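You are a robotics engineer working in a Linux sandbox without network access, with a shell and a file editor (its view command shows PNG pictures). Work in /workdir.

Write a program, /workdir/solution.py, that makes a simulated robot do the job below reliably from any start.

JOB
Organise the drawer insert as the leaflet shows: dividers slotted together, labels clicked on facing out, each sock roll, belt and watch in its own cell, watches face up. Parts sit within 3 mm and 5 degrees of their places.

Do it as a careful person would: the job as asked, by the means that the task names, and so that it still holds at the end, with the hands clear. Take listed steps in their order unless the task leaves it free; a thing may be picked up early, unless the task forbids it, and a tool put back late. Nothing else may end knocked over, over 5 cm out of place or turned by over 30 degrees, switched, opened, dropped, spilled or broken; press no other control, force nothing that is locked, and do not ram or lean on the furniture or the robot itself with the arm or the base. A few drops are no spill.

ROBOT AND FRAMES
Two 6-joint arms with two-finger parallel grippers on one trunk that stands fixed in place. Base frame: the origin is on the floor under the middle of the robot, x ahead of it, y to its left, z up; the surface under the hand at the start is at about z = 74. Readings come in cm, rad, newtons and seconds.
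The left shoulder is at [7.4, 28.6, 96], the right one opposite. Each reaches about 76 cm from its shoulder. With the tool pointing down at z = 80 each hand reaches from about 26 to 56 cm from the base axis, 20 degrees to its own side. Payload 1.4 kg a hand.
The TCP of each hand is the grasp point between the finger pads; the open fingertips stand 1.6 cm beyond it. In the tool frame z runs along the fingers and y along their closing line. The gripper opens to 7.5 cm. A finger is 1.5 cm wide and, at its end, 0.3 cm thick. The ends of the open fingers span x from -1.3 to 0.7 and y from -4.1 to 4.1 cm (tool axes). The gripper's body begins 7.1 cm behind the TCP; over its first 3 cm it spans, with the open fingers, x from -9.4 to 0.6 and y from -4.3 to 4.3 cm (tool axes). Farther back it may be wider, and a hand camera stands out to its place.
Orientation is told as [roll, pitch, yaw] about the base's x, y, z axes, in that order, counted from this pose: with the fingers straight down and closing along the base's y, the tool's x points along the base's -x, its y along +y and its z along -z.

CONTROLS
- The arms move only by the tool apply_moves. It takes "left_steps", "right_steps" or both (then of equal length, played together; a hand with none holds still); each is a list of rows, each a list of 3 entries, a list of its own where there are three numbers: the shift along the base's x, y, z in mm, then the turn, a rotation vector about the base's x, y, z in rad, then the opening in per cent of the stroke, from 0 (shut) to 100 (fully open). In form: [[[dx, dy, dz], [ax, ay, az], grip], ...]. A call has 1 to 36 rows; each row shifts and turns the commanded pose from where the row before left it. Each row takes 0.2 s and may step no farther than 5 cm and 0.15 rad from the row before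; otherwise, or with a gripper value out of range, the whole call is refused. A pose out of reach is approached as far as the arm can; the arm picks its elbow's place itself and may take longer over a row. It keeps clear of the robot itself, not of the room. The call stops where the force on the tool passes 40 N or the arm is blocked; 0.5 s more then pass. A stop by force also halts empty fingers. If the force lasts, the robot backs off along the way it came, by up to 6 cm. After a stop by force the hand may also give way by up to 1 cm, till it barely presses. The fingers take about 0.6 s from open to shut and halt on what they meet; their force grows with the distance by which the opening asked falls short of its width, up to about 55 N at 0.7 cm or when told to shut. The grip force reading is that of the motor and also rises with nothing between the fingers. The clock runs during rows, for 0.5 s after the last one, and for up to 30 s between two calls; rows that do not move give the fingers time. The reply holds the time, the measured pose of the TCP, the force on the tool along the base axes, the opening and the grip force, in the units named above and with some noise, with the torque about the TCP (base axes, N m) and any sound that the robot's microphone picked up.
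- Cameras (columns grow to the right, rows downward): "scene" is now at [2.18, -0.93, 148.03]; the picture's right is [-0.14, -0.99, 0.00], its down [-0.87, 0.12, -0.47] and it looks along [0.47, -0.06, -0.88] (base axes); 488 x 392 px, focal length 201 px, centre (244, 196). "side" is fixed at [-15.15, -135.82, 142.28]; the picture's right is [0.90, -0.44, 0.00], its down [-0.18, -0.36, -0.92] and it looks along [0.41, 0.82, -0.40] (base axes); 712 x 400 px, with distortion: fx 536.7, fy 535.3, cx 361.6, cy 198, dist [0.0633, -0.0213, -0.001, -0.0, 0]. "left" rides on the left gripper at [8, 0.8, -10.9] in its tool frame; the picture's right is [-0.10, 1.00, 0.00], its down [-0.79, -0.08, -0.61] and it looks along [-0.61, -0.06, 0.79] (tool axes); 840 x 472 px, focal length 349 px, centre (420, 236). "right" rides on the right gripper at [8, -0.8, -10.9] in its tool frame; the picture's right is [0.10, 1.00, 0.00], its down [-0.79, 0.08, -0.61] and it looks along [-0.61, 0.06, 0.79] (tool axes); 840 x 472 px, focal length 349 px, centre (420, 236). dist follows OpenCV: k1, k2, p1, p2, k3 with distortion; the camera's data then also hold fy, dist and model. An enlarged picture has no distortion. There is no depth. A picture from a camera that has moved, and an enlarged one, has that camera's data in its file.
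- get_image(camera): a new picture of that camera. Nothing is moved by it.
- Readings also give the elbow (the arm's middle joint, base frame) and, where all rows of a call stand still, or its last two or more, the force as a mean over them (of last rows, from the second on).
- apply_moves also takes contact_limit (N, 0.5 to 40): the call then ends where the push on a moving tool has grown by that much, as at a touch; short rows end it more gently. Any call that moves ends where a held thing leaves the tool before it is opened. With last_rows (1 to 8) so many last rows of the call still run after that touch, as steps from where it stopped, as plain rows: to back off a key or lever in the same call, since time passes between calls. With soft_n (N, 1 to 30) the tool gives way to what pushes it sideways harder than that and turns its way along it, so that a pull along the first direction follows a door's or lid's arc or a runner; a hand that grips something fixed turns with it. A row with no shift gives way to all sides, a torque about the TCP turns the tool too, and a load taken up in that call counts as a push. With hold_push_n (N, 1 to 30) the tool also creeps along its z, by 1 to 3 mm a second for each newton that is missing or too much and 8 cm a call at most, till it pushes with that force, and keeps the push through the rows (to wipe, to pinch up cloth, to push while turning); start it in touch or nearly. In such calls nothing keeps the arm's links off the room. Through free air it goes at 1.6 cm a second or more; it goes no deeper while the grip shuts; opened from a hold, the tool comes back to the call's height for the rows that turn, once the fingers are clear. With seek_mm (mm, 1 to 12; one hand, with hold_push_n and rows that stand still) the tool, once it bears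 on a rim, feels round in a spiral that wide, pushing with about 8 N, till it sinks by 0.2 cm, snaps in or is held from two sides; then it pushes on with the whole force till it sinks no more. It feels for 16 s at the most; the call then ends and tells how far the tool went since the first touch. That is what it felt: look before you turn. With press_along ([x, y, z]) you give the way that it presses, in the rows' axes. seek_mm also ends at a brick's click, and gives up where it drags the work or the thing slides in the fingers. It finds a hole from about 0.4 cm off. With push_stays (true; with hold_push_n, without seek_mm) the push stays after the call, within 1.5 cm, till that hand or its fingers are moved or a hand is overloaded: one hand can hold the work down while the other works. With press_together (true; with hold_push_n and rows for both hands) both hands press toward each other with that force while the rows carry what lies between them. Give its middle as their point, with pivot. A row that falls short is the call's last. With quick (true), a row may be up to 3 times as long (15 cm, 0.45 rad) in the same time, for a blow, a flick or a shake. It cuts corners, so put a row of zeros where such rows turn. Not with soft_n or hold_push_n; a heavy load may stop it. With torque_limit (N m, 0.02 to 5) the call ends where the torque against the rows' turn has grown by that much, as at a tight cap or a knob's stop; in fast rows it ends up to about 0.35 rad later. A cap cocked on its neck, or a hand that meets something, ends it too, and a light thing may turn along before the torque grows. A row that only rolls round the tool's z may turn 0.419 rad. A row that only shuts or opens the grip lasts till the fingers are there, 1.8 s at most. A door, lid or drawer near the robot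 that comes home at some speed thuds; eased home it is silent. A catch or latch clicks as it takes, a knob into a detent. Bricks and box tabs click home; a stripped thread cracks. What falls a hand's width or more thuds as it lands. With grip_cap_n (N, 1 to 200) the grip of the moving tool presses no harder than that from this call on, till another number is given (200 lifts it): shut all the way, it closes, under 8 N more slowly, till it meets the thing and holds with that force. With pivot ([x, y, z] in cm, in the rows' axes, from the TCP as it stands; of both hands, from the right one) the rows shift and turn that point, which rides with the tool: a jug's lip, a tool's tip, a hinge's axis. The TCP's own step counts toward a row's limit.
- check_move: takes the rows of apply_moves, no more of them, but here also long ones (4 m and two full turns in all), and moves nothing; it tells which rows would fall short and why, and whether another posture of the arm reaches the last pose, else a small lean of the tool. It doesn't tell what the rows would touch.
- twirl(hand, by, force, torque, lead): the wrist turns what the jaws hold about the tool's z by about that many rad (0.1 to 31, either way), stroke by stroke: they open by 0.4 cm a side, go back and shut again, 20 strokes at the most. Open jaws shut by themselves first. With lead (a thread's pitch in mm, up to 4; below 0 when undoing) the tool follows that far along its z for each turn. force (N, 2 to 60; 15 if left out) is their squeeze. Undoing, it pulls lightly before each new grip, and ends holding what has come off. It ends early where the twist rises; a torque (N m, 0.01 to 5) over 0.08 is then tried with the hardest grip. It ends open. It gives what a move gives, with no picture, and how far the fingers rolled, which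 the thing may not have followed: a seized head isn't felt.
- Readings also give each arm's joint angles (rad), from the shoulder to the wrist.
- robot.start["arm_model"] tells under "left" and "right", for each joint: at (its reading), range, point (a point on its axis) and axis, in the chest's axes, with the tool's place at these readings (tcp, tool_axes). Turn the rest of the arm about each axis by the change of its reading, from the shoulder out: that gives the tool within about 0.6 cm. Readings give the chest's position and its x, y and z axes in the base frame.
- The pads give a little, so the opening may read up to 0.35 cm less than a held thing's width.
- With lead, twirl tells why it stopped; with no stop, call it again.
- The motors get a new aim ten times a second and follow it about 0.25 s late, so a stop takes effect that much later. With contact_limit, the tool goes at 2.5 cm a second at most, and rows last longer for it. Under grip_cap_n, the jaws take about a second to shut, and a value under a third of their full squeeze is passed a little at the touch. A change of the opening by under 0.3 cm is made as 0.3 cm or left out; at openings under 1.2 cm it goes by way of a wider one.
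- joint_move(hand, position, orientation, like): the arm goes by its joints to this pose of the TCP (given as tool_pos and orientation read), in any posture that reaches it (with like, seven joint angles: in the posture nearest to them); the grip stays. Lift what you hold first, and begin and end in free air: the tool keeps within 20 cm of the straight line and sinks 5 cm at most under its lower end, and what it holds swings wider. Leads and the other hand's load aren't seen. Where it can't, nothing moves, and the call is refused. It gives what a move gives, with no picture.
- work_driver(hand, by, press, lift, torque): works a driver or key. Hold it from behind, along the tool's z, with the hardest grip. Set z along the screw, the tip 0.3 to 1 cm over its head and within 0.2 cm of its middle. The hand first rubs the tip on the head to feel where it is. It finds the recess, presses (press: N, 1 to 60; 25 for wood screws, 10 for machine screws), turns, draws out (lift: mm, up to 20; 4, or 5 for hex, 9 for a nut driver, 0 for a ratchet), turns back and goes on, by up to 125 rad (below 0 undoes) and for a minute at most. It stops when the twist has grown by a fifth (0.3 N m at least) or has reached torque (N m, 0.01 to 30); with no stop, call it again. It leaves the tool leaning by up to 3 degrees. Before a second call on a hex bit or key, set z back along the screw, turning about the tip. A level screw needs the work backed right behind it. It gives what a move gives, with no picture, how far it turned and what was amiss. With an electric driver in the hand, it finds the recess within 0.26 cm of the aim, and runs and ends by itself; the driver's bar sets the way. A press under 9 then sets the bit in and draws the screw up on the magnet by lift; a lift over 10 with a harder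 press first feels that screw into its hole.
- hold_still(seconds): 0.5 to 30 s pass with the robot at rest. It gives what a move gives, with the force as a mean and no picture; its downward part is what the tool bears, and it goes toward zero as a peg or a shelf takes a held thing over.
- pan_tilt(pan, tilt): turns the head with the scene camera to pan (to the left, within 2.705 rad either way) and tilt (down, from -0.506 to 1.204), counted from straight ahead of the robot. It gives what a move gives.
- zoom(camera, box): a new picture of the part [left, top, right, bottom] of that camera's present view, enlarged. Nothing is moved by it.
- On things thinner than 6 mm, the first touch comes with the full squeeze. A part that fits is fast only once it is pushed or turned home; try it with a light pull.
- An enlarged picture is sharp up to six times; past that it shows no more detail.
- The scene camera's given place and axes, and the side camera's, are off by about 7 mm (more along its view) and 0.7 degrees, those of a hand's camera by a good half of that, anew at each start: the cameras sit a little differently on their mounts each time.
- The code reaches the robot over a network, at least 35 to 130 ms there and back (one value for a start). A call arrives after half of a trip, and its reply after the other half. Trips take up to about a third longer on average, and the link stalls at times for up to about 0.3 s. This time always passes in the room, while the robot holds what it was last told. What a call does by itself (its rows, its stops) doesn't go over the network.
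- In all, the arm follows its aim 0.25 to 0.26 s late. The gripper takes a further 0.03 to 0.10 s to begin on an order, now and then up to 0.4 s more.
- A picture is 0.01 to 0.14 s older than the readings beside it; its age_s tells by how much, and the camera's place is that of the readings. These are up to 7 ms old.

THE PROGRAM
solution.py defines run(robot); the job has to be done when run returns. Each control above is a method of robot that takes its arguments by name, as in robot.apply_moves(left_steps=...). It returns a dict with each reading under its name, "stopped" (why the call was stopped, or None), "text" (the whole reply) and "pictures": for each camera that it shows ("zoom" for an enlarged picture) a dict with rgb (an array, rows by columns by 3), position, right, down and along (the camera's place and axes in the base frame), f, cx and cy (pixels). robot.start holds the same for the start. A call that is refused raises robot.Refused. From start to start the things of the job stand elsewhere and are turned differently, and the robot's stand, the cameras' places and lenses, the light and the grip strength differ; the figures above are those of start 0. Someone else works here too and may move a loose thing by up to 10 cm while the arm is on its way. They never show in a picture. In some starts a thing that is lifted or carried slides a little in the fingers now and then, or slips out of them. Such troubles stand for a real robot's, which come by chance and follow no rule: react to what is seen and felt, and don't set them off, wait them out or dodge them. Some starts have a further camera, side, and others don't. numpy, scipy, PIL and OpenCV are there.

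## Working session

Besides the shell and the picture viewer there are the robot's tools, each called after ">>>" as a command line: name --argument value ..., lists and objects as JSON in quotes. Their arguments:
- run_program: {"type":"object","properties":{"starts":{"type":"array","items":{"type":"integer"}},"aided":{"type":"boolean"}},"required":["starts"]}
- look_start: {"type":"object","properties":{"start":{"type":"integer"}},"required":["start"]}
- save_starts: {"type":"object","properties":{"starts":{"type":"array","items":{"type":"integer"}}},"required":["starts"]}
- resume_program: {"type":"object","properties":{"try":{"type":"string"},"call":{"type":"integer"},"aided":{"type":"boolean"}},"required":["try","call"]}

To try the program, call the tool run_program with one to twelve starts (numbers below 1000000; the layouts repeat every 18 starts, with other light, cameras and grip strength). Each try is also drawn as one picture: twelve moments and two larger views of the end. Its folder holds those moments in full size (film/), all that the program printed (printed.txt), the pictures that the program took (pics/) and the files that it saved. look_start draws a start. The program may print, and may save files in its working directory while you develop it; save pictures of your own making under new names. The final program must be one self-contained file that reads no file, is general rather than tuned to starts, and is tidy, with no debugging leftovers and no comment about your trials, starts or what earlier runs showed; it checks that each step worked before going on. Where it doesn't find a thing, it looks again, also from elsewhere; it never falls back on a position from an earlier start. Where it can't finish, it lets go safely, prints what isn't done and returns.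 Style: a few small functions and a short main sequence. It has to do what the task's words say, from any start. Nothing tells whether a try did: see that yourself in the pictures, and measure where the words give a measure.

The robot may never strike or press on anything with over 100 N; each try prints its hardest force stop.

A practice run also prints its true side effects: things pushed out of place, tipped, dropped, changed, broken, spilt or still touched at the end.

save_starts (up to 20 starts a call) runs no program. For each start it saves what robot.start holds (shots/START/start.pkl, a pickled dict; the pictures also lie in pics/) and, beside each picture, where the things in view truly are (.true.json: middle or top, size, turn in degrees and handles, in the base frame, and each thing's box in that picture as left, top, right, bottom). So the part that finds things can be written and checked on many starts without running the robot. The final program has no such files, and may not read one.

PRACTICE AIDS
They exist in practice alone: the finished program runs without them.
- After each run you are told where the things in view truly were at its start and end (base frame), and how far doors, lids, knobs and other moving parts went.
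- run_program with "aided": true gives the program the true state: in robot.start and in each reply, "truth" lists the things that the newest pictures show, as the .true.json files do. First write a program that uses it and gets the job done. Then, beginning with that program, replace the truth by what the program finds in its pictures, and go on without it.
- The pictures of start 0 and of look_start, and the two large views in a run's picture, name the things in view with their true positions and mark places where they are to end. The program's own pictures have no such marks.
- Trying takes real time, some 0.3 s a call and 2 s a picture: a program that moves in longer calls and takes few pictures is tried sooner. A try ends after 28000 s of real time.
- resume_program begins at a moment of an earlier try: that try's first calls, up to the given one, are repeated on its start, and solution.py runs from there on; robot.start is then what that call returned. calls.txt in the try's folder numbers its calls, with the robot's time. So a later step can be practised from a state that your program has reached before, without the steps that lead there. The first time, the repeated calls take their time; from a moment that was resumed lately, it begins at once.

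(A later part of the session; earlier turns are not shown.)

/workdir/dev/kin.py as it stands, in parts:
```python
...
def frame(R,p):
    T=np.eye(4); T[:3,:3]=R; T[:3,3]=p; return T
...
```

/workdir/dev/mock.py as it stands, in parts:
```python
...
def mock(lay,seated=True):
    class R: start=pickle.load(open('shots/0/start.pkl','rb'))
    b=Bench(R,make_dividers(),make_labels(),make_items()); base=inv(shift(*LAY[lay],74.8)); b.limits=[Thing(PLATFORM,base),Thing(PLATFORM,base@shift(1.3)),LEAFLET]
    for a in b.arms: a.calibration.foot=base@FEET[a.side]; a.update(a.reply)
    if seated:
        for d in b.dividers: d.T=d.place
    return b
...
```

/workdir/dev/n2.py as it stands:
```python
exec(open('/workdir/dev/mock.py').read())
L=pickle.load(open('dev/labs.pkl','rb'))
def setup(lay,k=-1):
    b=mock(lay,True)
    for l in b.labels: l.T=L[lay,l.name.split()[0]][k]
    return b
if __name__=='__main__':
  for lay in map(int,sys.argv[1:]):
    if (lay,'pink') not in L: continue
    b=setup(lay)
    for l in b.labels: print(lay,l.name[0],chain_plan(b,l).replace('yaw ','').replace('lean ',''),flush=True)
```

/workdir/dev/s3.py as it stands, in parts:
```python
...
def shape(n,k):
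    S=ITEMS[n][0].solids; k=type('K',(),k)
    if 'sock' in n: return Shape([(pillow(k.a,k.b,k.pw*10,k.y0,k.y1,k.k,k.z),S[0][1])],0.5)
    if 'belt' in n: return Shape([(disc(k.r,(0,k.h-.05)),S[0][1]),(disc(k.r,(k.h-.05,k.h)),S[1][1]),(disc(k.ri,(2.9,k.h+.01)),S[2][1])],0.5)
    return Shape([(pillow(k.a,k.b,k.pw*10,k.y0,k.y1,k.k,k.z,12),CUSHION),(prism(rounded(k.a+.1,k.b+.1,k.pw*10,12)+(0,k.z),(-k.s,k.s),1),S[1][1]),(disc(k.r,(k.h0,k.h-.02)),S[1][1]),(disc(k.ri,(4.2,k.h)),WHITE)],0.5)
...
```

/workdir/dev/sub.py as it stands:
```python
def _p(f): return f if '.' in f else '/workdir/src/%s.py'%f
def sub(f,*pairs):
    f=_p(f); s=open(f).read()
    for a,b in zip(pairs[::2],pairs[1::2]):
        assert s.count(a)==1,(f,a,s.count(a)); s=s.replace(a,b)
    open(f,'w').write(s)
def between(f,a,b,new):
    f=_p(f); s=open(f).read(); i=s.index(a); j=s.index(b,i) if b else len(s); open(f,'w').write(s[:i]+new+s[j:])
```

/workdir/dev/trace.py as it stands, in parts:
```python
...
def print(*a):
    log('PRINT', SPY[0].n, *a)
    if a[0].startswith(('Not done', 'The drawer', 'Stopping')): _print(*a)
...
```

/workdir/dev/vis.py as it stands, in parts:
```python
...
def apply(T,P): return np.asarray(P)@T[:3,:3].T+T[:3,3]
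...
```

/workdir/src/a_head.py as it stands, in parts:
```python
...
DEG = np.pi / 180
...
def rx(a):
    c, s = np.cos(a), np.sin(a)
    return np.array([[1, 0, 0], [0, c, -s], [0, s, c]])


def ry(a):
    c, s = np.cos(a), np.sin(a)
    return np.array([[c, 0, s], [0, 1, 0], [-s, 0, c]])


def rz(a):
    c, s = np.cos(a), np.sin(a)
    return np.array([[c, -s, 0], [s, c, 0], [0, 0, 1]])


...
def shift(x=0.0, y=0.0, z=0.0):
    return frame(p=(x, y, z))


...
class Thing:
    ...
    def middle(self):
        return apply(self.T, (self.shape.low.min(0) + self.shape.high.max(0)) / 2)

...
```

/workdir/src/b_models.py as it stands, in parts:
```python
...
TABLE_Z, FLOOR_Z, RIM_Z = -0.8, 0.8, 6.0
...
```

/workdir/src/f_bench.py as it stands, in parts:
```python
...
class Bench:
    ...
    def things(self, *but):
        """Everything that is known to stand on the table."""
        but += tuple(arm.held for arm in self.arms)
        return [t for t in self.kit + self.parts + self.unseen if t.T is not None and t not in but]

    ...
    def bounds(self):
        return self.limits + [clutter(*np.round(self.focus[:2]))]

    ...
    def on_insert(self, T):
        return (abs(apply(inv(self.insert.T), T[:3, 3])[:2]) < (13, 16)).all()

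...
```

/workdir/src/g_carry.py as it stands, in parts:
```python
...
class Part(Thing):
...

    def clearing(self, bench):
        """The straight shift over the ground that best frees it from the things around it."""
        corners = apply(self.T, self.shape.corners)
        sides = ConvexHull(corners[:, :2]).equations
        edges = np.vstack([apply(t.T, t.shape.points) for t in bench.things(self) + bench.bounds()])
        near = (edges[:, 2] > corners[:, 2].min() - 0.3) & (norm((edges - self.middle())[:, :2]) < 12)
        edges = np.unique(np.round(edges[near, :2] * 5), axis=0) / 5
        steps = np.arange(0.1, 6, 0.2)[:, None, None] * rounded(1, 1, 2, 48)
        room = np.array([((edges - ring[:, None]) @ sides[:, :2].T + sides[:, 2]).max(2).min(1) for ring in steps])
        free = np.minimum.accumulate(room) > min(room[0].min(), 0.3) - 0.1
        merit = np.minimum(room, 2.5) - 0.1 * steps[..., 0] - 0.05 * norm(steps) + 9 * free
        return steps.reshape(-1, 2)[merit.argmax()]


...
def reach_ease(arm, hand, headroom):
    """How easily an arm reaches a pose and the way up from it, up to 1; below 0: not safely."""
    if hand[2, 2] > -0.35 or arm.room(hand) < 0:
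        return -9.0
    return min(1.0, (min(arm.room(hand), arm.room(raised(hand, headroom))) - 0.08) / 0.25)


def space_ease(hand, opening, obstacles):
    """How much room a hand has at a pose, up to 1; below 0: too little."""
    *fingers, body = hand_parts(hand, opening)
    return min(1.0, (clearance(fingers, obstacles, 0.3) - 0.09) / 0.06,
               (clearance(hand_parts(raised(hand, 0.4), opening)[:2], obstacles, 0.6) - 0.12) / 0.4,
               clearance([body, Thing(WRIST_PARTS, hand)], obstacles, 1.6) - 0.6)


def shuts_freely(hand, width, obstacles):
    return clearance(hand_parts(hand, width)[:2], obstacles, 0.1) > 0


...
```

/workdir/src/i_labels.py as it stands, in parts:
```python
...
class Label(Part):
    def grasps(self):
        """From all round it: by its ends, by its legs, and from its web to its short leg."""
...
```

```bash
cd /workdir; cat dev/n4.py | head -12; cat dev/mock.py | head -30; ls runs/038_start129 | grep label; grep -E "located yellow|DRAG yellow|NO PLAN" runs/038_start129/log.txt | tail -9 | cut -c1-150
```

```text
__name__='x'; exec(open('/workdir/dev/n2.py').read())
b=setup(17); l=b.labels[0]; T0=l.T
for x in (27,29,30,31,32):
    l.T=shift(x-T0[0,3],1.8)@T0; b.focus=l.middle(); p=plan_move(b,l)[0]
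    arm,h,s=plan_drag(b,l); print(x,bool(p),s,arm and (arm.side,desc(h),arm.room(h),space_ease(h,0,b.things(l)+b.bounds())))
exec(open('/workdir/dev/lib.py').read())
def log(*a): pass
def keep(*a): pass
LAY={0:(35.5,-4),1:(45.9,-4),2:(40.5,1),3:(40.5,6),4:(40.5,6),5:(45.5,11),6:(39.9,1.9),7:(45.5,-4),8:(35.5,6),9:(40.5,6),10:(40.5,1),11:(45.5,6),12:(50.4,-3.5),13:(45.5,11),14:(45.5,6),15:(50.5,6),16:(40.5,11),17:(45.5,-4)}
def mock(lay,seated=True):
    class R: start=pickle.load(open('shots/0/start.pkl','rb'))
    b=Bench(R,make_dividers(),make_labels(),make_items()); base=inv(shift(*LAY[lay],74.8)); b.limits=[Thing(PLATFORM,base),Thing(PLATFORM,base@shift(1.3)),LEAFLET]
    for a in b.arms: a.calibration.foot=base@FEET[a.side]; a.update(a.reply)
    if seated:
        for d in b.dividers: d.T=d.place
    return b
def desc(T):
    R=T[:3,:3]; return 'yaw %.0f lean %.0f'%(np.arctan2(-R[0,1],R[1,1])/DEG,np.sign(-R[2,0])*np.arccos(min(1,-R[2,2]))/DEG)
def chain_plan(b,P):
    out=[]; t=time.time()
    for _ in range(6):
        arm,g,spot=plan_move(b,P)
        if not arm: out.append('FAIL'); break
        out.append('%s w%.1f c%.1f [%s e%.1f/%.1f] -> %s(%.0f,%.0f)[%s e%.1f/%.1f]'%(arm.side[0],g.width,g.cost,desc(P.T@g.T),reach_ease(arm,P.T@g.T,6),space_ease(P.T@g.T,g.width+P.slack(P.T),b.things(P)),spot.way.__name__[:4],*spot.put[:2,3],desc(spot.put@g.T),reach_ease(arm,spot.put@g.T,P.headroom),space_ease(spot.put@g.T,g.width+.4,b.things(P)))); P.T=spot.rest
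        if norm(gap(P.T,P.place)[:3])<0.1: P.done=True; break
    return '%.0fs '%(time.time()-t)+' | '.join(out)
ck_317_pink_label.pkl
ck_395_green_label.pkl
ck_562_yellow_label.pkl
ck_570_yellow_label.pkl
DRAG yellow label 491 [-0.88  0.18] ('left', '[yaw 22 lean 0]')
  located yellow label 0.81 0.51 (array([ -9.07, -11.38,   1.35]), array([-0.95, -0.32,  0.  ]), array([-0., -0., -1.]))
DRAG yellow label 518 [0.28 0.1 ] ('left', '[yaw 36 lean 0]')
  located yellow label 0.76 0.36 (array([ -9.15, -11.42,   1.31]), array([-0.95, -0.32,  0.01]), array([-0.01,  0.  , -1.  ]))
DRAG yellow label 544 [0.27 0.13] ('left', '[yaw 36 lean 0]')
  located yellow label 0.76 0.36 (array([ -9.28, -11.43,   1.31]), array([-0.95, -0.32,  0.01]), array([-0.01,  0.  , -1.  ]))
NO PLAN yellow label [[ -0.95  -0.32  -0.01  -9.28]
  located yellow label 0.82 0.74 (array([ -9.27, -11.45,   1.3 ]), array([-0.95, -0.32,  0.01]), array([-0.  , -0.01, -1.  ]))
NO PLAN yellow label [[ -0.95  -0.32  -0.    -9.27]
```

```bash
cd /workdir; python - <<'E'
exec(open('dev/sub.py').read())
sub('j_items', '''    def clearing(self, bench):
        if not bench.on_insert(self.T):
            return super().clearing(bench)
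        return min((item.place[:2, 3] - self.middle()[:2] for item in bench.items), key=norm)

''', '')
sub('g_carry', '''from the things around it."""
''', '''from the things around it."""
        if bench.on_insert(self.T):
            return min((item.place[:2, 3] - self.middle()[:2] for item in bench.items), key=norm)
''')
E
cat > dev/n5.py <<'E'
exec(open('/workdir/dev/mock.py').read())
lay=int(sys.argv[1]); b=mock(lay); l=b.labels[2]
for o in b.labels[:2]: o.T=o.place
for cell in ((-8,-11.25),(-8,3.75),(0,11.25)):
  for name,R in (('webdown',ry(np.pi)),('textdown',ry(-np.pi/2)),('textup',ry(np.pi/2)),('end',rx(np.pi/2)),('legs',ry(.5))):
    row=[]
    for yaw in (0,18,45,70,90,135,180,225,270):
        T=frame(rz(yaw*DEG)@R); l.T=T; T=shift(*(np.array(cell)-l.middle()[:2]),FLOOR_Z-apply(T,l.shape.corners)[:,2].min())@T; l.T=T; b.focus=l.middle()
        obs=b.things(l)+b.bounds(); best=-9
        for g in l.grasps():
            h=T@g.T
            if h[2,2]<-.35:
                e=max(reach_ease(a,h,6) for a in b.arms)
                if e>best and shuts_freely(h,g.width,obs): best=max(best,min(e,space_ease(h,g.width+1,obs)))
        row.append(best)
    print(lay,cell,name,np.array(row).round(1),flush=True)
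E
export OMP_NUM_THREADS=1; timeout 500 python dev/n5.py 3
```

```text
3 (-8, -11.25) webdown [0.9 0.8 0.5 0.7 0.8 0.5 0.9 0.5 0.8]
3 (-8, -11.25) textdown [1.  0.8 0.1 0.3 1.  0.7 1.  0.6 1. ]
3 (-8, -11.25) textup [-9. -9. -9. -9. -6. -9. -9. -9. -6.]
3 (-8, -11.25) end [ 0.5 -1.4  0.5 -0.7  0.1  0.3  0.2 -0.6 -0.7]
3 (-8, -11.25) legs [-5.1 -4.7 -4.5 -3.2 -1.3 -4.6 -5.4 -3.5 -1.7]
3 (-8, 3.75) webdown [0.8 0.6 0.6 0.9 1.  0.6 0.8 0.6 1. ]
3 (-8, 3.75) textdown [0.8 0.7 0.5 0.5 1.  0.6 1.  0.8 1. ]
3 (-8, 3.75) textup [-5.6 -9.  -9.  -9.  -9.  -9.  -5.1 -9.  -7.4]
3 (-8, 3.75) end [ 0.2 -0.5  0.1 -0.7  0.1  0.5  0.5 -0.6  0.1]
3 (-8, 3.75) legs [-0.5 -4.1 -5.  -3.4 -1.8 -2.5 -0.8 -3.8 -1.3]
3 (0, 11.25) webdown [1.  1.  0.6 0.8 1.  0.4 1.  0.6 1. ]
3 (0, 11.25) textdown [1.  1.  0.6 1.  1.  0.9 1.  0.4 1. ]
3 (0, 11.25) textup [-9.  -9.  -9.  -6.7 -1.3 -9.  -9.  -9.  -1.3]
3 (0, 11.25) end [ 1.   0.5  0.5 -1.1  0.8 -0.8  0.9 -1.3  0.6]
3 (0, 11.25) legs [-5.1 -5.2 -3.5 -2.1  0.6 -3.5 -5.4 -4.5  0.6]
```

```bash
cd /workdir && wc -l src/* && cat dev/build.sh && cat dev/x6.py && cat dev/trace.py && cat src/z_main* 
```

```text
   134 src/a_head.py
   143 src/b_models.py
   196 src/c_vision.py
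   315 src/c_vision2.py
   148 src/d_arm.py
   204 src/e_motion.py
   222 src/f_bench.py
   314 src/g_carry.py
    97 src/h_dividers.py
   119 src/i_labels.py
   208 src/j_items.py
    53 src/z_main.py
  2153 total
#!/bin/bash
# usage: dev/build.sh experiment.py
cd /workdir
( for f in src/[a-z]_*.py; do cat $f; echo; echo; done; [ -n "$1" ] && cat dev/trace.py "$@" ) > solution.py
python -c "import ast;ast.parse(open('solution.py').read())"
run = traced(run)


# ---- dev only
import pickle, time, traceback, io
np.set_printoptions(precision=2, suppress=True, linewidth=170)
LOGF = open('log.txt', 'w')
_print = print
def log(*a): _print(*a, file=LOGF, flush=True)
def print(*a):
    log('PRINT', SPY[0].n, *a)
    if a[0].startswith(('Not done', 'The drawer', 'Stopping')): _print(*a)
LIMIT = 4200
class TimeUp(BaseException): pass
def describe(T):
    R = T[:3, :3]; return '[yaw %.0f lean %.0f]' % (np.arctan2(-R[0, 1], R[1, 1]) / DEG, np.sign(-R[2, 0]) * np.arccos(min(1, -R[2, 2])) / DEG)
SPY = []
class Spy:
    def __init__(s, robot): s._r, s.start, s.Refused, s.n, s.calls = robot, robot.start, robot.Refused, 0, []; SPY.append(s)
    def __getattr__(s, name):
        f = getattr(s._r, name)
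        def g(**kw):
            r = f(**kw); s.n += 1
            extra = [str(v)[:200] for k, v in r.items() if ('reach' in k or k in ('stopped', 'heard')) and v]
            if extra: log('#', s.n, name, extra)
            s.calls.append((s.n, name, kw, {k: v for k, v in r.items() if k != 'pictures'}))
            if r.get('time', 0) > LIMIT: raise TimeUp
            return r
        return g
VIEWS = []
def keep(b, tag, view, things=None):
    if not hasattr(view, 'jpg'): view.jpg = cv2.imencode('.jpg', view.image.clip(0, 255).astype(np.uint8), [1, 85])[1]
    VIEWS.append((SPY[0].n, tag, view.T.copy(), view.f, view.centre, view.jpg, [(t.name, t.T.copy()) for t in (things or [])],
                  [(t.T.copy(), [c for c, _ in t.shape.solids]) for t in view.cover]))
_look = Bench.look
def look(s, arm, *a, **k):
    T = arm.T; t = time.process_time(); v = _look(s, arm, *a, **k)
    log('look', s.robot.n, arm.side, 'share %.2f' % v.share, 'at', arm.T[:3, 3], 'moved', gap(T, arm.T)[:3], gap(T, arm.T)[3:] / DEG, 't %.1f' % (time.process_time() - t))
    keep(s, 'look', v, s.things(*s.kit, UNSEEN)); return v
Bench.look = look
class _P(pickle.Pickler):
    def persistent_id(s, o):
        if isinstance(o, Spy): return ('R',)
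        if isinstance(o, type) and globals().get(o.__name__) is o: return ('G', o.__name__)
        if isinstance(o, (Shape, Thing)):
            for k, v in globals().items():
                if v is o and k.isupper(): return ('G', k)
                if isinstance(v, dict) and k.isupper():
                    for kk, vv in v.items():
                        if vv[0] is o: return ('D', k, kk)
        if isinstance(o, np.ndarray) and o.size > 100000: return ('N',)
def checkpoint(b, name):
    for a in b.arms: a.reply = {k: v for k, v in a.reply.items() if k != 'pictures'}
    f = io.BytesIO(); _P(f).dump(b)
    open('ck_%d_%s.pkl' % (b.robot.n, name), 'wb').write(f.getvalue()); log('checkpoint', name, b.robot.n); dump(b.robot)
def restore(robot, path):
    class U(pickle.Unpickler):
        def persistent_load(s, p): return robot if p[0] == 'R' else None if p[0] == 'N' else globals()[p[1]] if p[0] == 'G' else globals()[p[1]][p[2]][0]
    robot.n = int(path.split('/')[-1].split('_')[1])
    return U(open(path, 'rb')).load()
def dump(spy): pickle.dump(spy.calls, open('calls.pkl', 'wb')); pickle.dump(VIEWS, open('views.pkl', 'wb'))
def traced(body):
    def run(robot):
        spy = Spy(robot)
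        try: body(spy)
        except TimeUp: _print('dev time limit'); log('TIME UP')
        except Exception: _print(traceback.format_exc()[-1000:]); log(traceback.format_exc())
        dump(spy)
    return run
# ---------------------------------------------------------------- the job

def prepare(bench):
    for arm in bench.arms:
        bench.park(arm)
    bench.find_kit()
    bench.calibrate(bench.right)
    bench.park(bench.right)
    bench.calibrate(bench.left)


def do_step(bench, parts, attempts=2):
    """One step of the leaflet; a part that gives trouble is tried again after the others."""
    for attempt in range(attempts):
        for part in parts:
            if not part.done:
                part.known = part.known and not attempt
                bring(bench, part)
                checkpoint(bench, part.name.replace(' ', '_'))
    return all(part.done for part in parts)


def check_items(bench):
    """Looks over the filled insert from the head, and sees to items that have been disturbed."""
    views = [bench.balance(view, *bench.items) for view in bench.from_above(bench.insert.middle())]
    bench.follow_insert()
    for item in bench.items:
        if item.known and not item.still_there(bench, views):
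            item.known = item.done = False
    do_step(bench, bench.items, 1)


def organise(bench):
    prepare(bench)
    if not (do_step(bench, bench.dividers[:2]) and do_step(bench, bench.dividers[2:])):
        raise Trouble('without all dividers there are no cells to fill')
    bench.insert.shape = SHADED_INSERT
    for parts in bench.labels, bench.items[:6], bench.items[6:]:
        do_step(bench, parts)
    check_items(bench)


def run(robot):
    bench = Bench(robot, make_dividers(), make_labels(), make_items())
    try:
        organise(bench)
    except (Trouble, robot.Refused) as trouble:
        print(f'Stopping: {trouble}')
    for arm in bench.arms:
        with contextlib.suppress(Trouble, robot.Refused):
            bench.park(arm)
    missing = [part.name for part in bench.parts if not part.done]
    print('Not done: ' + ', '.join(missing) if missing else 'The drawer insert is organised.')
```

```bash
cd /workdir && cat src/a_head* src/b_models* src/c_vision.py
```

```text
"""Organises the drawer insert: dividers, labels, socks, belts and watches, as its leaflet shows.

Lengths are in cm. The world frame has its origin in the middle of the insert's underside, x toward
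the insert's back wall, y to the left and z up. Things are modelled as unions of convex solids and
found by fitting these models to pictures; the same fits calibrate both arms while they work.
"""
import contextlib
import functools
import itertools
from collections import namedtuple

import cv2
import numpy as np
from scipy.optimize import least_squares, linear_sum_assignment
from scipy.spatial import ConvexHull
from scipy.spatial.transform import Rotation

DEG = np.pi / 180
RNG = np.random.default_rng(0)


class Trouble(Exception):
    """A step did not work out."""


# ---------------------------------------------------------------- geometry

def rx(a):
    c, s = np.cos(a), np.sin(a)
    return np.array([[1, 0, 0], [0, c, -s], [0, s, c]])


def ry(a):
    c, s = np.cos(a), np.sin(a)
    return np.array([[c, 0, s], [0, 1, 0], [-s, 0, c]])


def rz(a):
    c, s = np.cos(a), np.sin(a)
    return np.array([[c, -s, 0], [s, c, 0], [0, 0, 1]])


def frame(R=np.eye(3), p=(0, 0, 0)):
    T = np.eye(4)
    T[:3, :3], T[:3, 3] = R, p
    return T


def shift(x=0.0, y=0.0, z=0.0):
    return frame(p=(x, y, z))


def inv(T):
    return frame(T[:3, :3].T, -T[:3, :3].T @ T[:3, 3])


def apply(T, points):
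    return np.asarray(points, float) @ T[:3, :3].T + T[:3, 3]


def nudge(T, x, centre=None):
    """T shifted by x[:3] and turned by the rotation vector x[3:] about a centre (or its origin)."""
    centre = T[:3, 3] if centre is None else centre
    R = cv2.Rodrigues(np.array(x[3:], float))[0]
    return frame(R @ T[:3, :3], R @ (T[:3, 3] - centre) + centre + x[:3])


def gap(A, B):
    """The shift and the turn that nudge A onto B."""
    return np.r_[B[:3, 3] - A[:3, 3], Rotation.from_matrix(B[:3, :3] @ A[:3, :3].T).as_rotvec()]


def norm(v):
    return np.linalg.norm(v, axis=-1)


def spread(shifts, turns, axes=np.eye(3)):
    """The uncertainty of a pose, from standard deviations (cm, degrees) along the given axes."""
    return np.kron(np.eye(2), axes) * np.r_[np.ones(3) * shifts, np.ones(3) * turns * DEG]


def box(xs, ys, zs):
    return np.array(list(itertools.product(xs, ys, zs)), float)


def prism(outline, span, axis):
    """The corners of a flat outline drawn out along one axis."""
    return np.vstack([np.insert(np.array(outline, float), axis, s, axis=1) for s in span])


class Shape:
    """A union of convex solids, each given as (corners, rough colour); stickers have no edges to fit."""

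    def __init__(self, solids, step=0.4, stickers=()):
        self.solids, points, dirs, sharp = solids + list(stickers), [], [], []
        for corners, _ in solids:
            hull = ConvexHull(corners)
            for i, k in itertools.product(range(hull.nsimplex), range(3)):
                j = hull.neighbors[i, k]
                flatness = hull.equations[i, :3] @ hull.equations[j, :3]
                if i < j and flatness < 0.999:
                    a, b = corners[np.delete(hull.simplices[i], k)]
                    n = int(np.ceil(norm(b - a) / step))
                    points.append(a + np.outer((np.arange(n) + 0.5) / n, b - a))
                    dirs.append(np.tile((b - a) / norm(b - a), (n, 1)))
                    sharp += [flatness < 0.55] * n
        self.faces = [np.float32(np.unique(ConvexHull(c).equations.round(5) + 0.0, axis=0))
                      for c, _ in self.solids]
        self.points, self.dirs, self.sharp = np.vstack(points), np.vstack(dirs), np.array(sharp)
        self.low = np.array([c.min(0) for c, _ in solids])
        self.high = np.array([c.max(0) for c, _ in solids])
        self.corners = np.vstack([c for c, _ in solids])


class Thing:
    """A shape at a pose in the world."""

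    def __init__(self, shape, T=np.eye(4), name=''):
        self.shape, self.T, self.name = shape, T, name

    def middle(self):
        return apply(self.T, (self.shape.low.min(0) + self.shape.high.max(0)) / 2)

    def distance(self, points, cap=2.0):
        """How far each point lies outside this thing (below 0: inside), up to cap."""
        local = apply(inv(self.T), points)
        d = np.full(len(local), cap)
        near = (self.shape.low < local.max(0) + cap) & (self.shape.high > local.min(0) - cap)
        for k in np.flatnonzero(near.all(1)):
            faces = self.shape.faces[k]
            d = np.minimum(d, (faces[:, :3] @ local.T + faces[:, 3:]).max(0))
        return d


# ---------------------------------------------------------------- the things of the job

TABLE_Z, FLOOR_Z, RIM_Z = -0.8, 0.8, 6.0
WHITE, FELT, MAT, WOOD = (242, 248, 254), (165, 165, 163), (64, 73, 89), (138, 111, 79)
BEECH, WALNUT, SHADE, BLACK = (200, 168, 122), (115, 72, 50), (90, 90, 90), (0, 0, 0)
CUSHION, DUSK = (195, 186, 174), (26, 26, 26)
RACK_Y, LONG_X, SHORT_Y = (20.5, 24.3, 28.1, 31.9, 35.7), (4, -4), (-7.5, 0, 7.5)


def finger(side):
    """One finger, with its inner face at y = 0: a thin blade and the wedge behind it."""
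    tip = box((-0.72, 0.46), (0, 0.29 * side), (1.52,))
    waist = box((-2.93, 0.54), (0.02 * side, 0.74 * side), (-1.22,))
    root = box((-5.9, 0.54), (0.06 * side, 2.46 * side), (-5.3,))
    return Shape([(np.vstack([tip, waist]), BLACK), (np.vstack([waist, root]), BLACK)], 0.25)


FINGERS = finger(-1), finger(1)
WRIST_PARTS = Shape([(box((-8, -0.8), (-3.6, 3.6), (-21, -8.8)), BLACK),
                     (box((-0.8, 9.8), (-2.1, 2.1), (-12.8, -9.8)), BLACK)], 0.8)
GUARD = Shape([(box((-17, 15), (-13, 13), (-30, 9)), BLACK)], 3)      # room left around an idle hand
BACKDROP = Shape([(box((-9, 3), (-9, 9), (1.6, 1.61)), WHITE)], 50)


@functools.lru_cache(None)
def palm(half):
    return Shape([(np.vstack([box((-6.2, 1.1), (-half, half), (-5.0,)),
                              box((-9.4, 1.1), (-half, half), (-6.4, -8.8))]), BLACK)], 0.8)


def hand_parts(T, width):
    """Both fingers and the palm, which the fingers' carriers widen as they open."""
    return [Thing(FINGERS[0], T @ shift(y=-width / 2)), Thing(FINGERS[1], T @ shift(y=width / 2)),
            Thing(palm(max(4.4, round(width) / 2 + 2.6)), T)]


def insert_solids(floor=FELT):
    solids = [(box((-12.5, 12.5), (-15.5, 15.5), (0, FLOOR_Z)), floor)]
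    for s in (-1, 1):
        solids += [(box((12 * s, 13 * s), (-16, 16), (0, RIM_Z)), WHITE),
                   (box((-13, 13), (15 * s, 16 * s), (0, RIM_Z)), WHITE)]
        for half, deep, top, colour in ((0.65, 0.6, 4.4, WHITE), (0.24, 0.61, 4.0, SHADE)):
            solids += [(box((12 * s, (12 - deep) * s), (y - half, y + half), (1, top)), colour)
                       for y in SHORT_Y]
            solids += [(box((x - half, x + half), (15 * s, (15 - deep) * s), (1, top)), colour)
                       for x in LONG_X]
    return solids


def rack_solids():
    """The mat with the blocks that hold the dividers and the stands for the labels."""
    solids = [(box((-17.5, 35), (-58, 58), (TABLE_Z - 0.01, TABLE_Z)), WOOD),
              (box((-15.05, 19), (-44.05, 44.05), (TABLE_Z, -0.01)), BEECH),
              (box((-14.72, 18.67), (-43.72, 43.72), (-0.1, 0)), MAT)]
    solids += [(box((x - 0.45, x + 0.45), (38.9, 43.5), (0, 2.4)), BEECH) for x in (-8, 2, 12)]
    for y, s, t in itertools.product(RACK_Y, (-1, 1), (-1, 1)):
        x = 2 + s * (11 if y < 26 else 8.5)
        solids.append((box((x - 0.78, x + 0.78), (y + 0.3 * t, y + 0.87 * t), (0, 1.4)), BEECH))
    return solids


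INSERT, RACK = Shape(insert_solids()), Shape(rack_solids())
SHADED_INSERT = Shape(insert_solids(DUSK))                # as it looks around the things in its cells


def divider_shape(half, notches, up, colour):
    """A divider along x: a bar, and the teeth between the notches on its upper or lower side."""
    cuts = np.r_[-half, np.ravel([(x - 0.25, x + 0.25) for x in notches]), half].reshape(-1, 2)
    return Shape([(box((-half, half), (-0.2, 0.2), (0, -2 * up)), colour)]
                 + [(box(xs, (-0.2, 0.2), (0, 2 * up)), colour) for xs in cuts])


LONG = divider_shape(14.95, SHORT_Y, 1, WALNUT)
SHORT = divider_shape(11.95, sorted(LONG_X), -1, BEECH)
LEAFLET = Thing(Shape([(box((28, 60), (-70, 0), (8, 35)), BLACK)], 3))
UNSEEN = Thing(Shape([(box((-17, 22), (-52, -17), (0, 4.8)), BLACK)], 3))   # where the items lie about
PLATFORM = Shape([(box((-30, 15.3), (-47, 47), (78, 85.4)), (42, 43, 46))], 1.5)


@functools.lru_cache(None)
def clutter(x, y):
    """The back of the table, where other things lie; but there is a bay around a part at x, y."""
    ys, fronts = (-90, y - 13, y - 7, y + 7, y + 13, 90), np.maximum(24, (0, x - 3, x + 5, x - 3, 0))
    return Thing(Shape([(box((front, 60), ys[k:k + 2], (TABLE_Z, 9)), BLACK) for k, front in enumerate(fronts)], 3))


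def label_shape(colour):
    """A label as it sits on the front wall: the web on top, the long leg with the text outside."""
    legs = [[(0.84 * s, 0), (0.54 * s, 0), (0.54 * s, 0.45 - h), (0.74 * s, -h), (0.84 * s, -h)]
            for s, h in ((-1, 2.0), (1, 1.1))]
    solids = [box((-0.84, 0.84), (-2.2, 2.2), (0, 0.5))] + [prism(leg, (-2.2, 2.2), 1) for leg in legs]
    text = box((-0.85, -0.7), (-1.93, 1.93), (-0.25, -1.65))
    return Shape([(solid, colour) for solid in solids], 0.2, [(text, WHITE)])


def rounded(a, b, power, count=16):
    """The outline of an oval with these half axes, the squarer the higher the power."""
    t = (np.arange(count) + 0.5) * 2 * np.pi / count
    r = (abs(np.cos(t)) ** power + abs(np.sin(t)) ** power) ** (-1 / power)
    return np.c_[a * r * np.cos(t), b * r * np.sin(t)]


def disc(radius, zs):
    return prism(rounded(radius, radius, 2), zs, 2)


def pillow(section, height, ends):
    """A body along y, made of a section scaled by k at y and at -y for each (k, y) in ends."""
    return np.vstack([prism(section * k + (0, height), (-y, y), 1) for k, y in ends])


def sock_shape(colour):
    """A sock roll on the ground, with its axis along y."""
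    return Shape([(pillow(rounded(2.42, 2.35, 3), 2.4, ((1, 2.42), (0.92, 2.71))), colour)], 0.5)


def belt_shape(top, side):
    return Shape([(disc(2.7, (0, 2.95)), side), (disc(2.7, (2.95, 3)), top),
                  (disc(0.58, (-0.01, 3.01)), np.multiply(side, 0.3))], 0.5)


def watch_shape(colour):
    """A watch on its cushion, with the strap along x."""
    return Shape([(pillow(rounded(2.16, 1.81, 4, 12), 1.99, ((1, 2.1), (0.76, 2.62))), CUSHION),
                  (pillow(rounded(2.23, 2.02, 4, 12), 2.02, ((1, 0.45),)), colour),
                  (disc(1.78, (3.85, 4.43)), colour), (disc(1.45, (4.3, 4.45)), WHITE)], 0.5)


LABELS = {'pink label': (label_shape((225, 138, 170)), 7.5),
          'green label': (label_shape((86, 150, 106)), -3.75),
          'yellow label': (label_shape((228, 200, 80)), -11.25)}
ITEMS = {'white sock': (sock_shape((250, 254, 260)), (8, 11.25)),
         'grey sock': (sock_shape((168, 173, 180)), (0, 11.25)),
         'black sock': (sock_shape((29, 30, 32)), (-8, 11.25)),
         'pink sock': (sock_shape((275, 57, 175)), (8, 3.75)),
         'teal sock': (sock_shape((75, 172, 159)), (0, 3.75)),
         'red sock': (sock_shape((126, 32, 43)), (-8, 3.75)),
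         'black belt': (belt_shape((46, 46, 45), (24, 23, 22)), (8, -3.75)),
         'brown belt': (belt_shape((138, 92, 70), (85, 50, 34)), (0, -3.75)),
         'cream belt': (belt_shape((265, 258, 232), (170, 160, 142)), (-8, -3.75)),
         'gold watch': (watch_shape((175, 140, 62)), (8, -11.25)),
         'blue watch': (watch_shape((70, 112, 190)), (0, -11.25)),
         'red watch': (watch_shape((175, 68, 66)), (-8, -11.25))}
# ---------------------------------------------------------------- fitting models to pictures

class View:
    """A picture and the pose of its camera (x right, y down, z along the view)."""

    def __init__(self, picture, T):
        self.T, self.f = T, picture['f']
        self.centre = np.array([picture['cx'], picture['cy']]) - 0.5
        self.image = cv2.GaussianBlur(picture['rgb'].astype(np.float32), (0, 0), 0.7)
        self.size = np.array(self.image.shape[1::-1])
        self.burnt = (self.image[..., :2].min(-1) > 232).astype(np.float32)
        self.cover = []

    def pixel(self, points):
        q = (points - self.T[:3, 3]) @ self.T[:3, :3]
        return self.centre + self.f * q[..., :2] / np.maximum(q[..., 2:], 0.01)

    def ray(self, uv):
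        return np.insert((uv - self.centre) / self.f, 2, 1, axis=-1) @ self.T[:3, :3].T

    def on_level(self, uv, z):
        ray = self.ray(uv)
        return self.T[:3, 3] + ray * (z - self.T[2, 3]) / ray[..., 2:]

    def shows(self, uv, margin=3):
        return ((uv > margin) & (uv < self.size - 1 - margin)).all(-1)


def camera_pose(picture):
    axes = np.column_stack([picture['right'], picture['down'], picture['along']])
    return frame(Rotation.from_matrix(axes).as_matrix(), picture['position'])


def sample(image, uv):
    """The image's values at an array of pixel positions."""
    flat = uv.reshape(-1, 2).astype(np.float32)
    grid = np.resize(flat, (len(flat) // 1024 + 1, 1024, 2))
    out = cv2.remap(image, grid, None, cv2.INTER_LINEAR, borderMode=cv2.BORDER_REPLICATE)
    return out.reshape(grid.size // 2, -1)[:len(flat)].reshape(uv.shape[:-1] + image.shape[2:])


def cast(view, things, uv, cover=True):
    """For each pixel the depth, the expected log colour and the index of the thing it shows."""
    depth, colour, index = np.full(len(uv), np.inf), np.zeros((len(uv), 3)), np.full(len(uv), -1)
    rays = view.ray(uv)
    for i, thing in enumerate(things + view.cover * cover):
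        eye = apply(inv(thing.T), view.T[:3, 3]).astype(np.float32)
        local = (rays @ thing.T[:3, :3]).T.astype(np.float32)
        for faces, (corners, paint) in zip(thing.shape.faces, thing.shape.solids):
            outline = view.pixel(apply(thing.T, corners))
            low, high = outline.min(0), outline.max(0)
            if (high < 0).any() or (low > view.size).any():
                continue
            k = np.flatnonzero((uv[:, 0] >= low[0]) & (uv[:, 0] <= high[0])
                               & (uv[:, 1] >= low[1]) & (uv[:, 1] <= high[1]))
            slope = faces[:, :3] @ local[:, k] + 1e-12
            t = -(faces[:, :3] @ eye + faces[:, 3])[:, None] / slope
            entry = np.where(slope < 0, t, -np.inf)
            near = entry.max(0)
            hit = (near > 0) & (near < np.where(slope > 0, t, np.inf).min(0)) & (near < depth[k])
            up = faces[entry[:, hit].argmax(0), :3] @ thing.T[2, :3]
            k = k[hit]
            depth[k], index[k] = near[hit], i
            colour[k] = np.outer(0.58 + 0.42 * np.maximum(up, -0.3), paint)
    return depth, np.log(colour + 12), index


def expected_edges(view, movers, others, most=900):
    """Visible edge points of the movers, with their normals in the picture and their contrasts."""
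    points = np.vstack([apply(t.T, t.shape.points) for t in movers])
    dirs = np.vstack([t.shape.dirs @ t.T[:3, :3].T for t in movers])
    sharp = np.concatenate([t.shape.sharp for t in movers])
    keep = np.flatnonzero(view.shows(view.pixel(points)))
    keep = RNG.permutation(keep)[:4 * most]
    depth = (points[keep] - view.T[:3, 3]) @ view.T[:3, 2]
    keep = keep[cast(view, movers + others, view.pixel(points[keep]))[0] > depth - 0.04]
    points, uv = points[keep], view.pixel(points[keep])
    along = view.pixel(points + 0.01 * dirs[keep]) - uv
    normal = along[:, ::-1] * [1, -1] / (norm(along)[:, None] + 1e-9)
    _, colour, index = cast(view, movers + others, np.vstack([uv + 1.2 * normal, uv - 1.2 * normal]))
    contrast, (near, far) = colour[:len(uv)] - colour[len(uv):], index.reshape(2, -1)
    real = (sharp[keep] | (near != far)) & (near >= 0) & (far >= 0)
    keep = np.flatnonzero(real & (norm(contrast) > 0.3))[:most]
    return points[keep], normal[keep], contrast[keep] / norm(contrast[keep])[:, None]


def measure_edges(view, points, normal, contrast, reach):
    """Where the picture has such an edge within reach pixels of each point, and how clearly."""
    uv, steps = view.pixel(points), np.arange(-reach - 1.5, reach + 1.6, 0.5)
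    line = uv[:, None] + steps[:, None] * normal[:, None]
    side = normal[:, None, ::-1] * [1, -1]
    profile = sum(sample(view.image, line + s * side) for s in (-1.3, 0, 1.3)) / 3
    level = cv2.blur(profile, (9, 1)) if len(uv) else profile
    slope = ((profile[:, 2:] - profile[:, :-2]) / (level.mean(1, keepdims=True) + 12)
             * contrast[:, None]).sum(2)
    peak = (slope[:, 1:-1] >= slope[:, :-2]) & (slope[:, 1:-1] > slope[:, 2:])
    score = peak * np.sqrt(slope[:, 1:-1].clip(0, 0.5)) * np.exp(-(steps[2:-2] / reach) ** 2)
    i, k = np.arange(len(uv)), score.argmax(1) + 1
    a, b, c = slope[i, k - 1], slope[i, k], slope[i, k + 1]
    offset = steps[k + 1] + 0.25 * np.clip((a - c) / np.minimum(a - 2 * b + c, -1e-6), -1, 1)
    return uv + offset[:, None] * normal, np.clip((b - 0.025) / 0.07, 0, 1) * (score.max(1) > 0)


def pixel_rates(view, points, normal, centre):
    """How fast each point moves along its normal in the picture as its thing is nudged."""
    q = (points - view.T[:3, 3]) @ view.T[:3, :3]
    g = np.c_[normal, -(normal * q[:, :2]).sum(1) / q[:, 2]] * view.f / q[:, 2:]
    g = g @ view.T[:3, :3].T
    return np.c_[g, np.cross(points - centre, g)]


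def fit(views, movers, others, doubt, centre=None):
    """Moves things as one body, within the doubt, till their edges meet those in the pictures.

    Returns the share of the expected edges that were found, and the information on the pose.
    """
    start = [t.T for t in movers]
    centre = start[0][:3, 3] if centre is None else centre
    x, share, info = np.zeros(6), 0.0, np.zeros((6, 6))
    for stage in (2.5, 1.2, 0.5, 0.0):
        seen = []
        for view in views:
            points, normal, contrast = expected_edges(view, movers, others)
            if len(points) > 5:
                blur = np.median(norm(pixel_rates(view, points, normal, centre) @ doubt))
                reach = round(np.clip(stage * blur, 2, 2 + 4 * stage))
                seen.append((view, apply(start[0] @ inv(movers[0].T), points), normal, reach,
                             *measure_edges(view, points, normal, contrast, reach)))
        if not seen:
            break
        for _ in range(4):
            move = nudge(np.eye(4), doubt @ x, centre)
            info, pull, found = np.zeros((6, 6)), np.zeros(6), np.zeros(2)
            for view, points, normal, reach, edge, clear in seen:
                points = apply(move, points)
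                miss = ((edge - view.pixel(points)) * normal).sum(1)
                J = pixel_rates(view, points, normal, apply(move, centre))
                w = clear / (1 + (miss / (0.3 * reach)) ** 2) * min(1, 60 / len(miss)) / 0.4 ** 2
                info, pull = info + (J.T * w) @ J, pull + J.T @ (w * miss)
                hit = clear * (abs(miss) < 1.2)
                blind = np.prod([sample(view.burnt, view.pixel(points) + s * normal) for s in (-3, 3)], 0)
                found += hit.sum(), np.maximum(hit, 1 - 0.7 * blind).sum()
            x += np.linalg.solve(doubt.T @ info @ doubt + np.eye(6), doubt.T @ pull - x)
        share = found[0] / found[1]
        for thing, T in zip(movers, start):
            thing.T = nudge(T, doubt @ x, centre)
    return share, info


def anneal(score, size, count=500, rounds=8):
    """The vector, of about unit spread, with the best score; score rates many at once."""
    X = RNG.normal(size=(4 * count, size))
    for k in range(rounds):
        best = X[np.argsort(0.0015 * (X ** 2).sum(1) - score(X))[:count // 20]]
        a, b, c = best[RNG.integers(len(best), size=(3, count))]
        X = np.vstack([best, a + 0.5 * (b - c) + RNG.normal(size=a.shape) * 0.3 * 0.65 ** k])
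    return best[0]


def match(views, movers, others, doubt, centre):
    """Moves things as one body, from far off, till their edges lie near those in the pictures."""
    for flank, part in ((9, 1.0), (4, 0.3)):
        seen = [(view, np.log(cv2.GaussianBlur(view.image, (0, 0), flank / 2) + 12),
                 *expected_edges(view, movers, others, 300 // len(views))) for view in views]
        seen = [entry for entry in seen if len(entry[2]) >= 20]
        if not seen:
            return

        def score(X):
            x, steps = X @ doubt.T * part, []
            R = Rotation.from_rotvec(x[:, 3:]).as_matrix().transpose(0, 2, 1)
            for view, image, points, normal, contrast in seen:
                uv = view.pixel((points - centre) @ R + centre + x[:, None, :3])
                step = sample(image, uv + flank / 2 * normal) - sample(image, uv - flank / 2 * normal)
                steps.append(np.einsum('ijk,jk->ij', step, contrast))
            return np.tanh(np.hstack(steps) / 0.4).mean(1)

        x = doubt @ anneal(score, 6) * part
        for thing in movers:
            thing.T = nudge(thing.T, x, centre)


def search(view, movers, others, doubt, centre, enough=0.75, tries=4):
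    """Like fit, for things that may be far from where they are thought to be."""
    start, results = [t.T for t in movers], []
    while len(results) < tries and not any(r[0] > enough for r in results):
        for thing, T in zip(movers, start):
            thing.T = T
        match([view], movers, others, doubt, centre)
        results.append((*fit([view], movers, others, doubt, centre), [t.T for t in movers]))
    share, info, poses = max(results, key=lambda r: r[0])
    for thing, T in zip(movers, poses):
        thing.T = T
    return share, info
```

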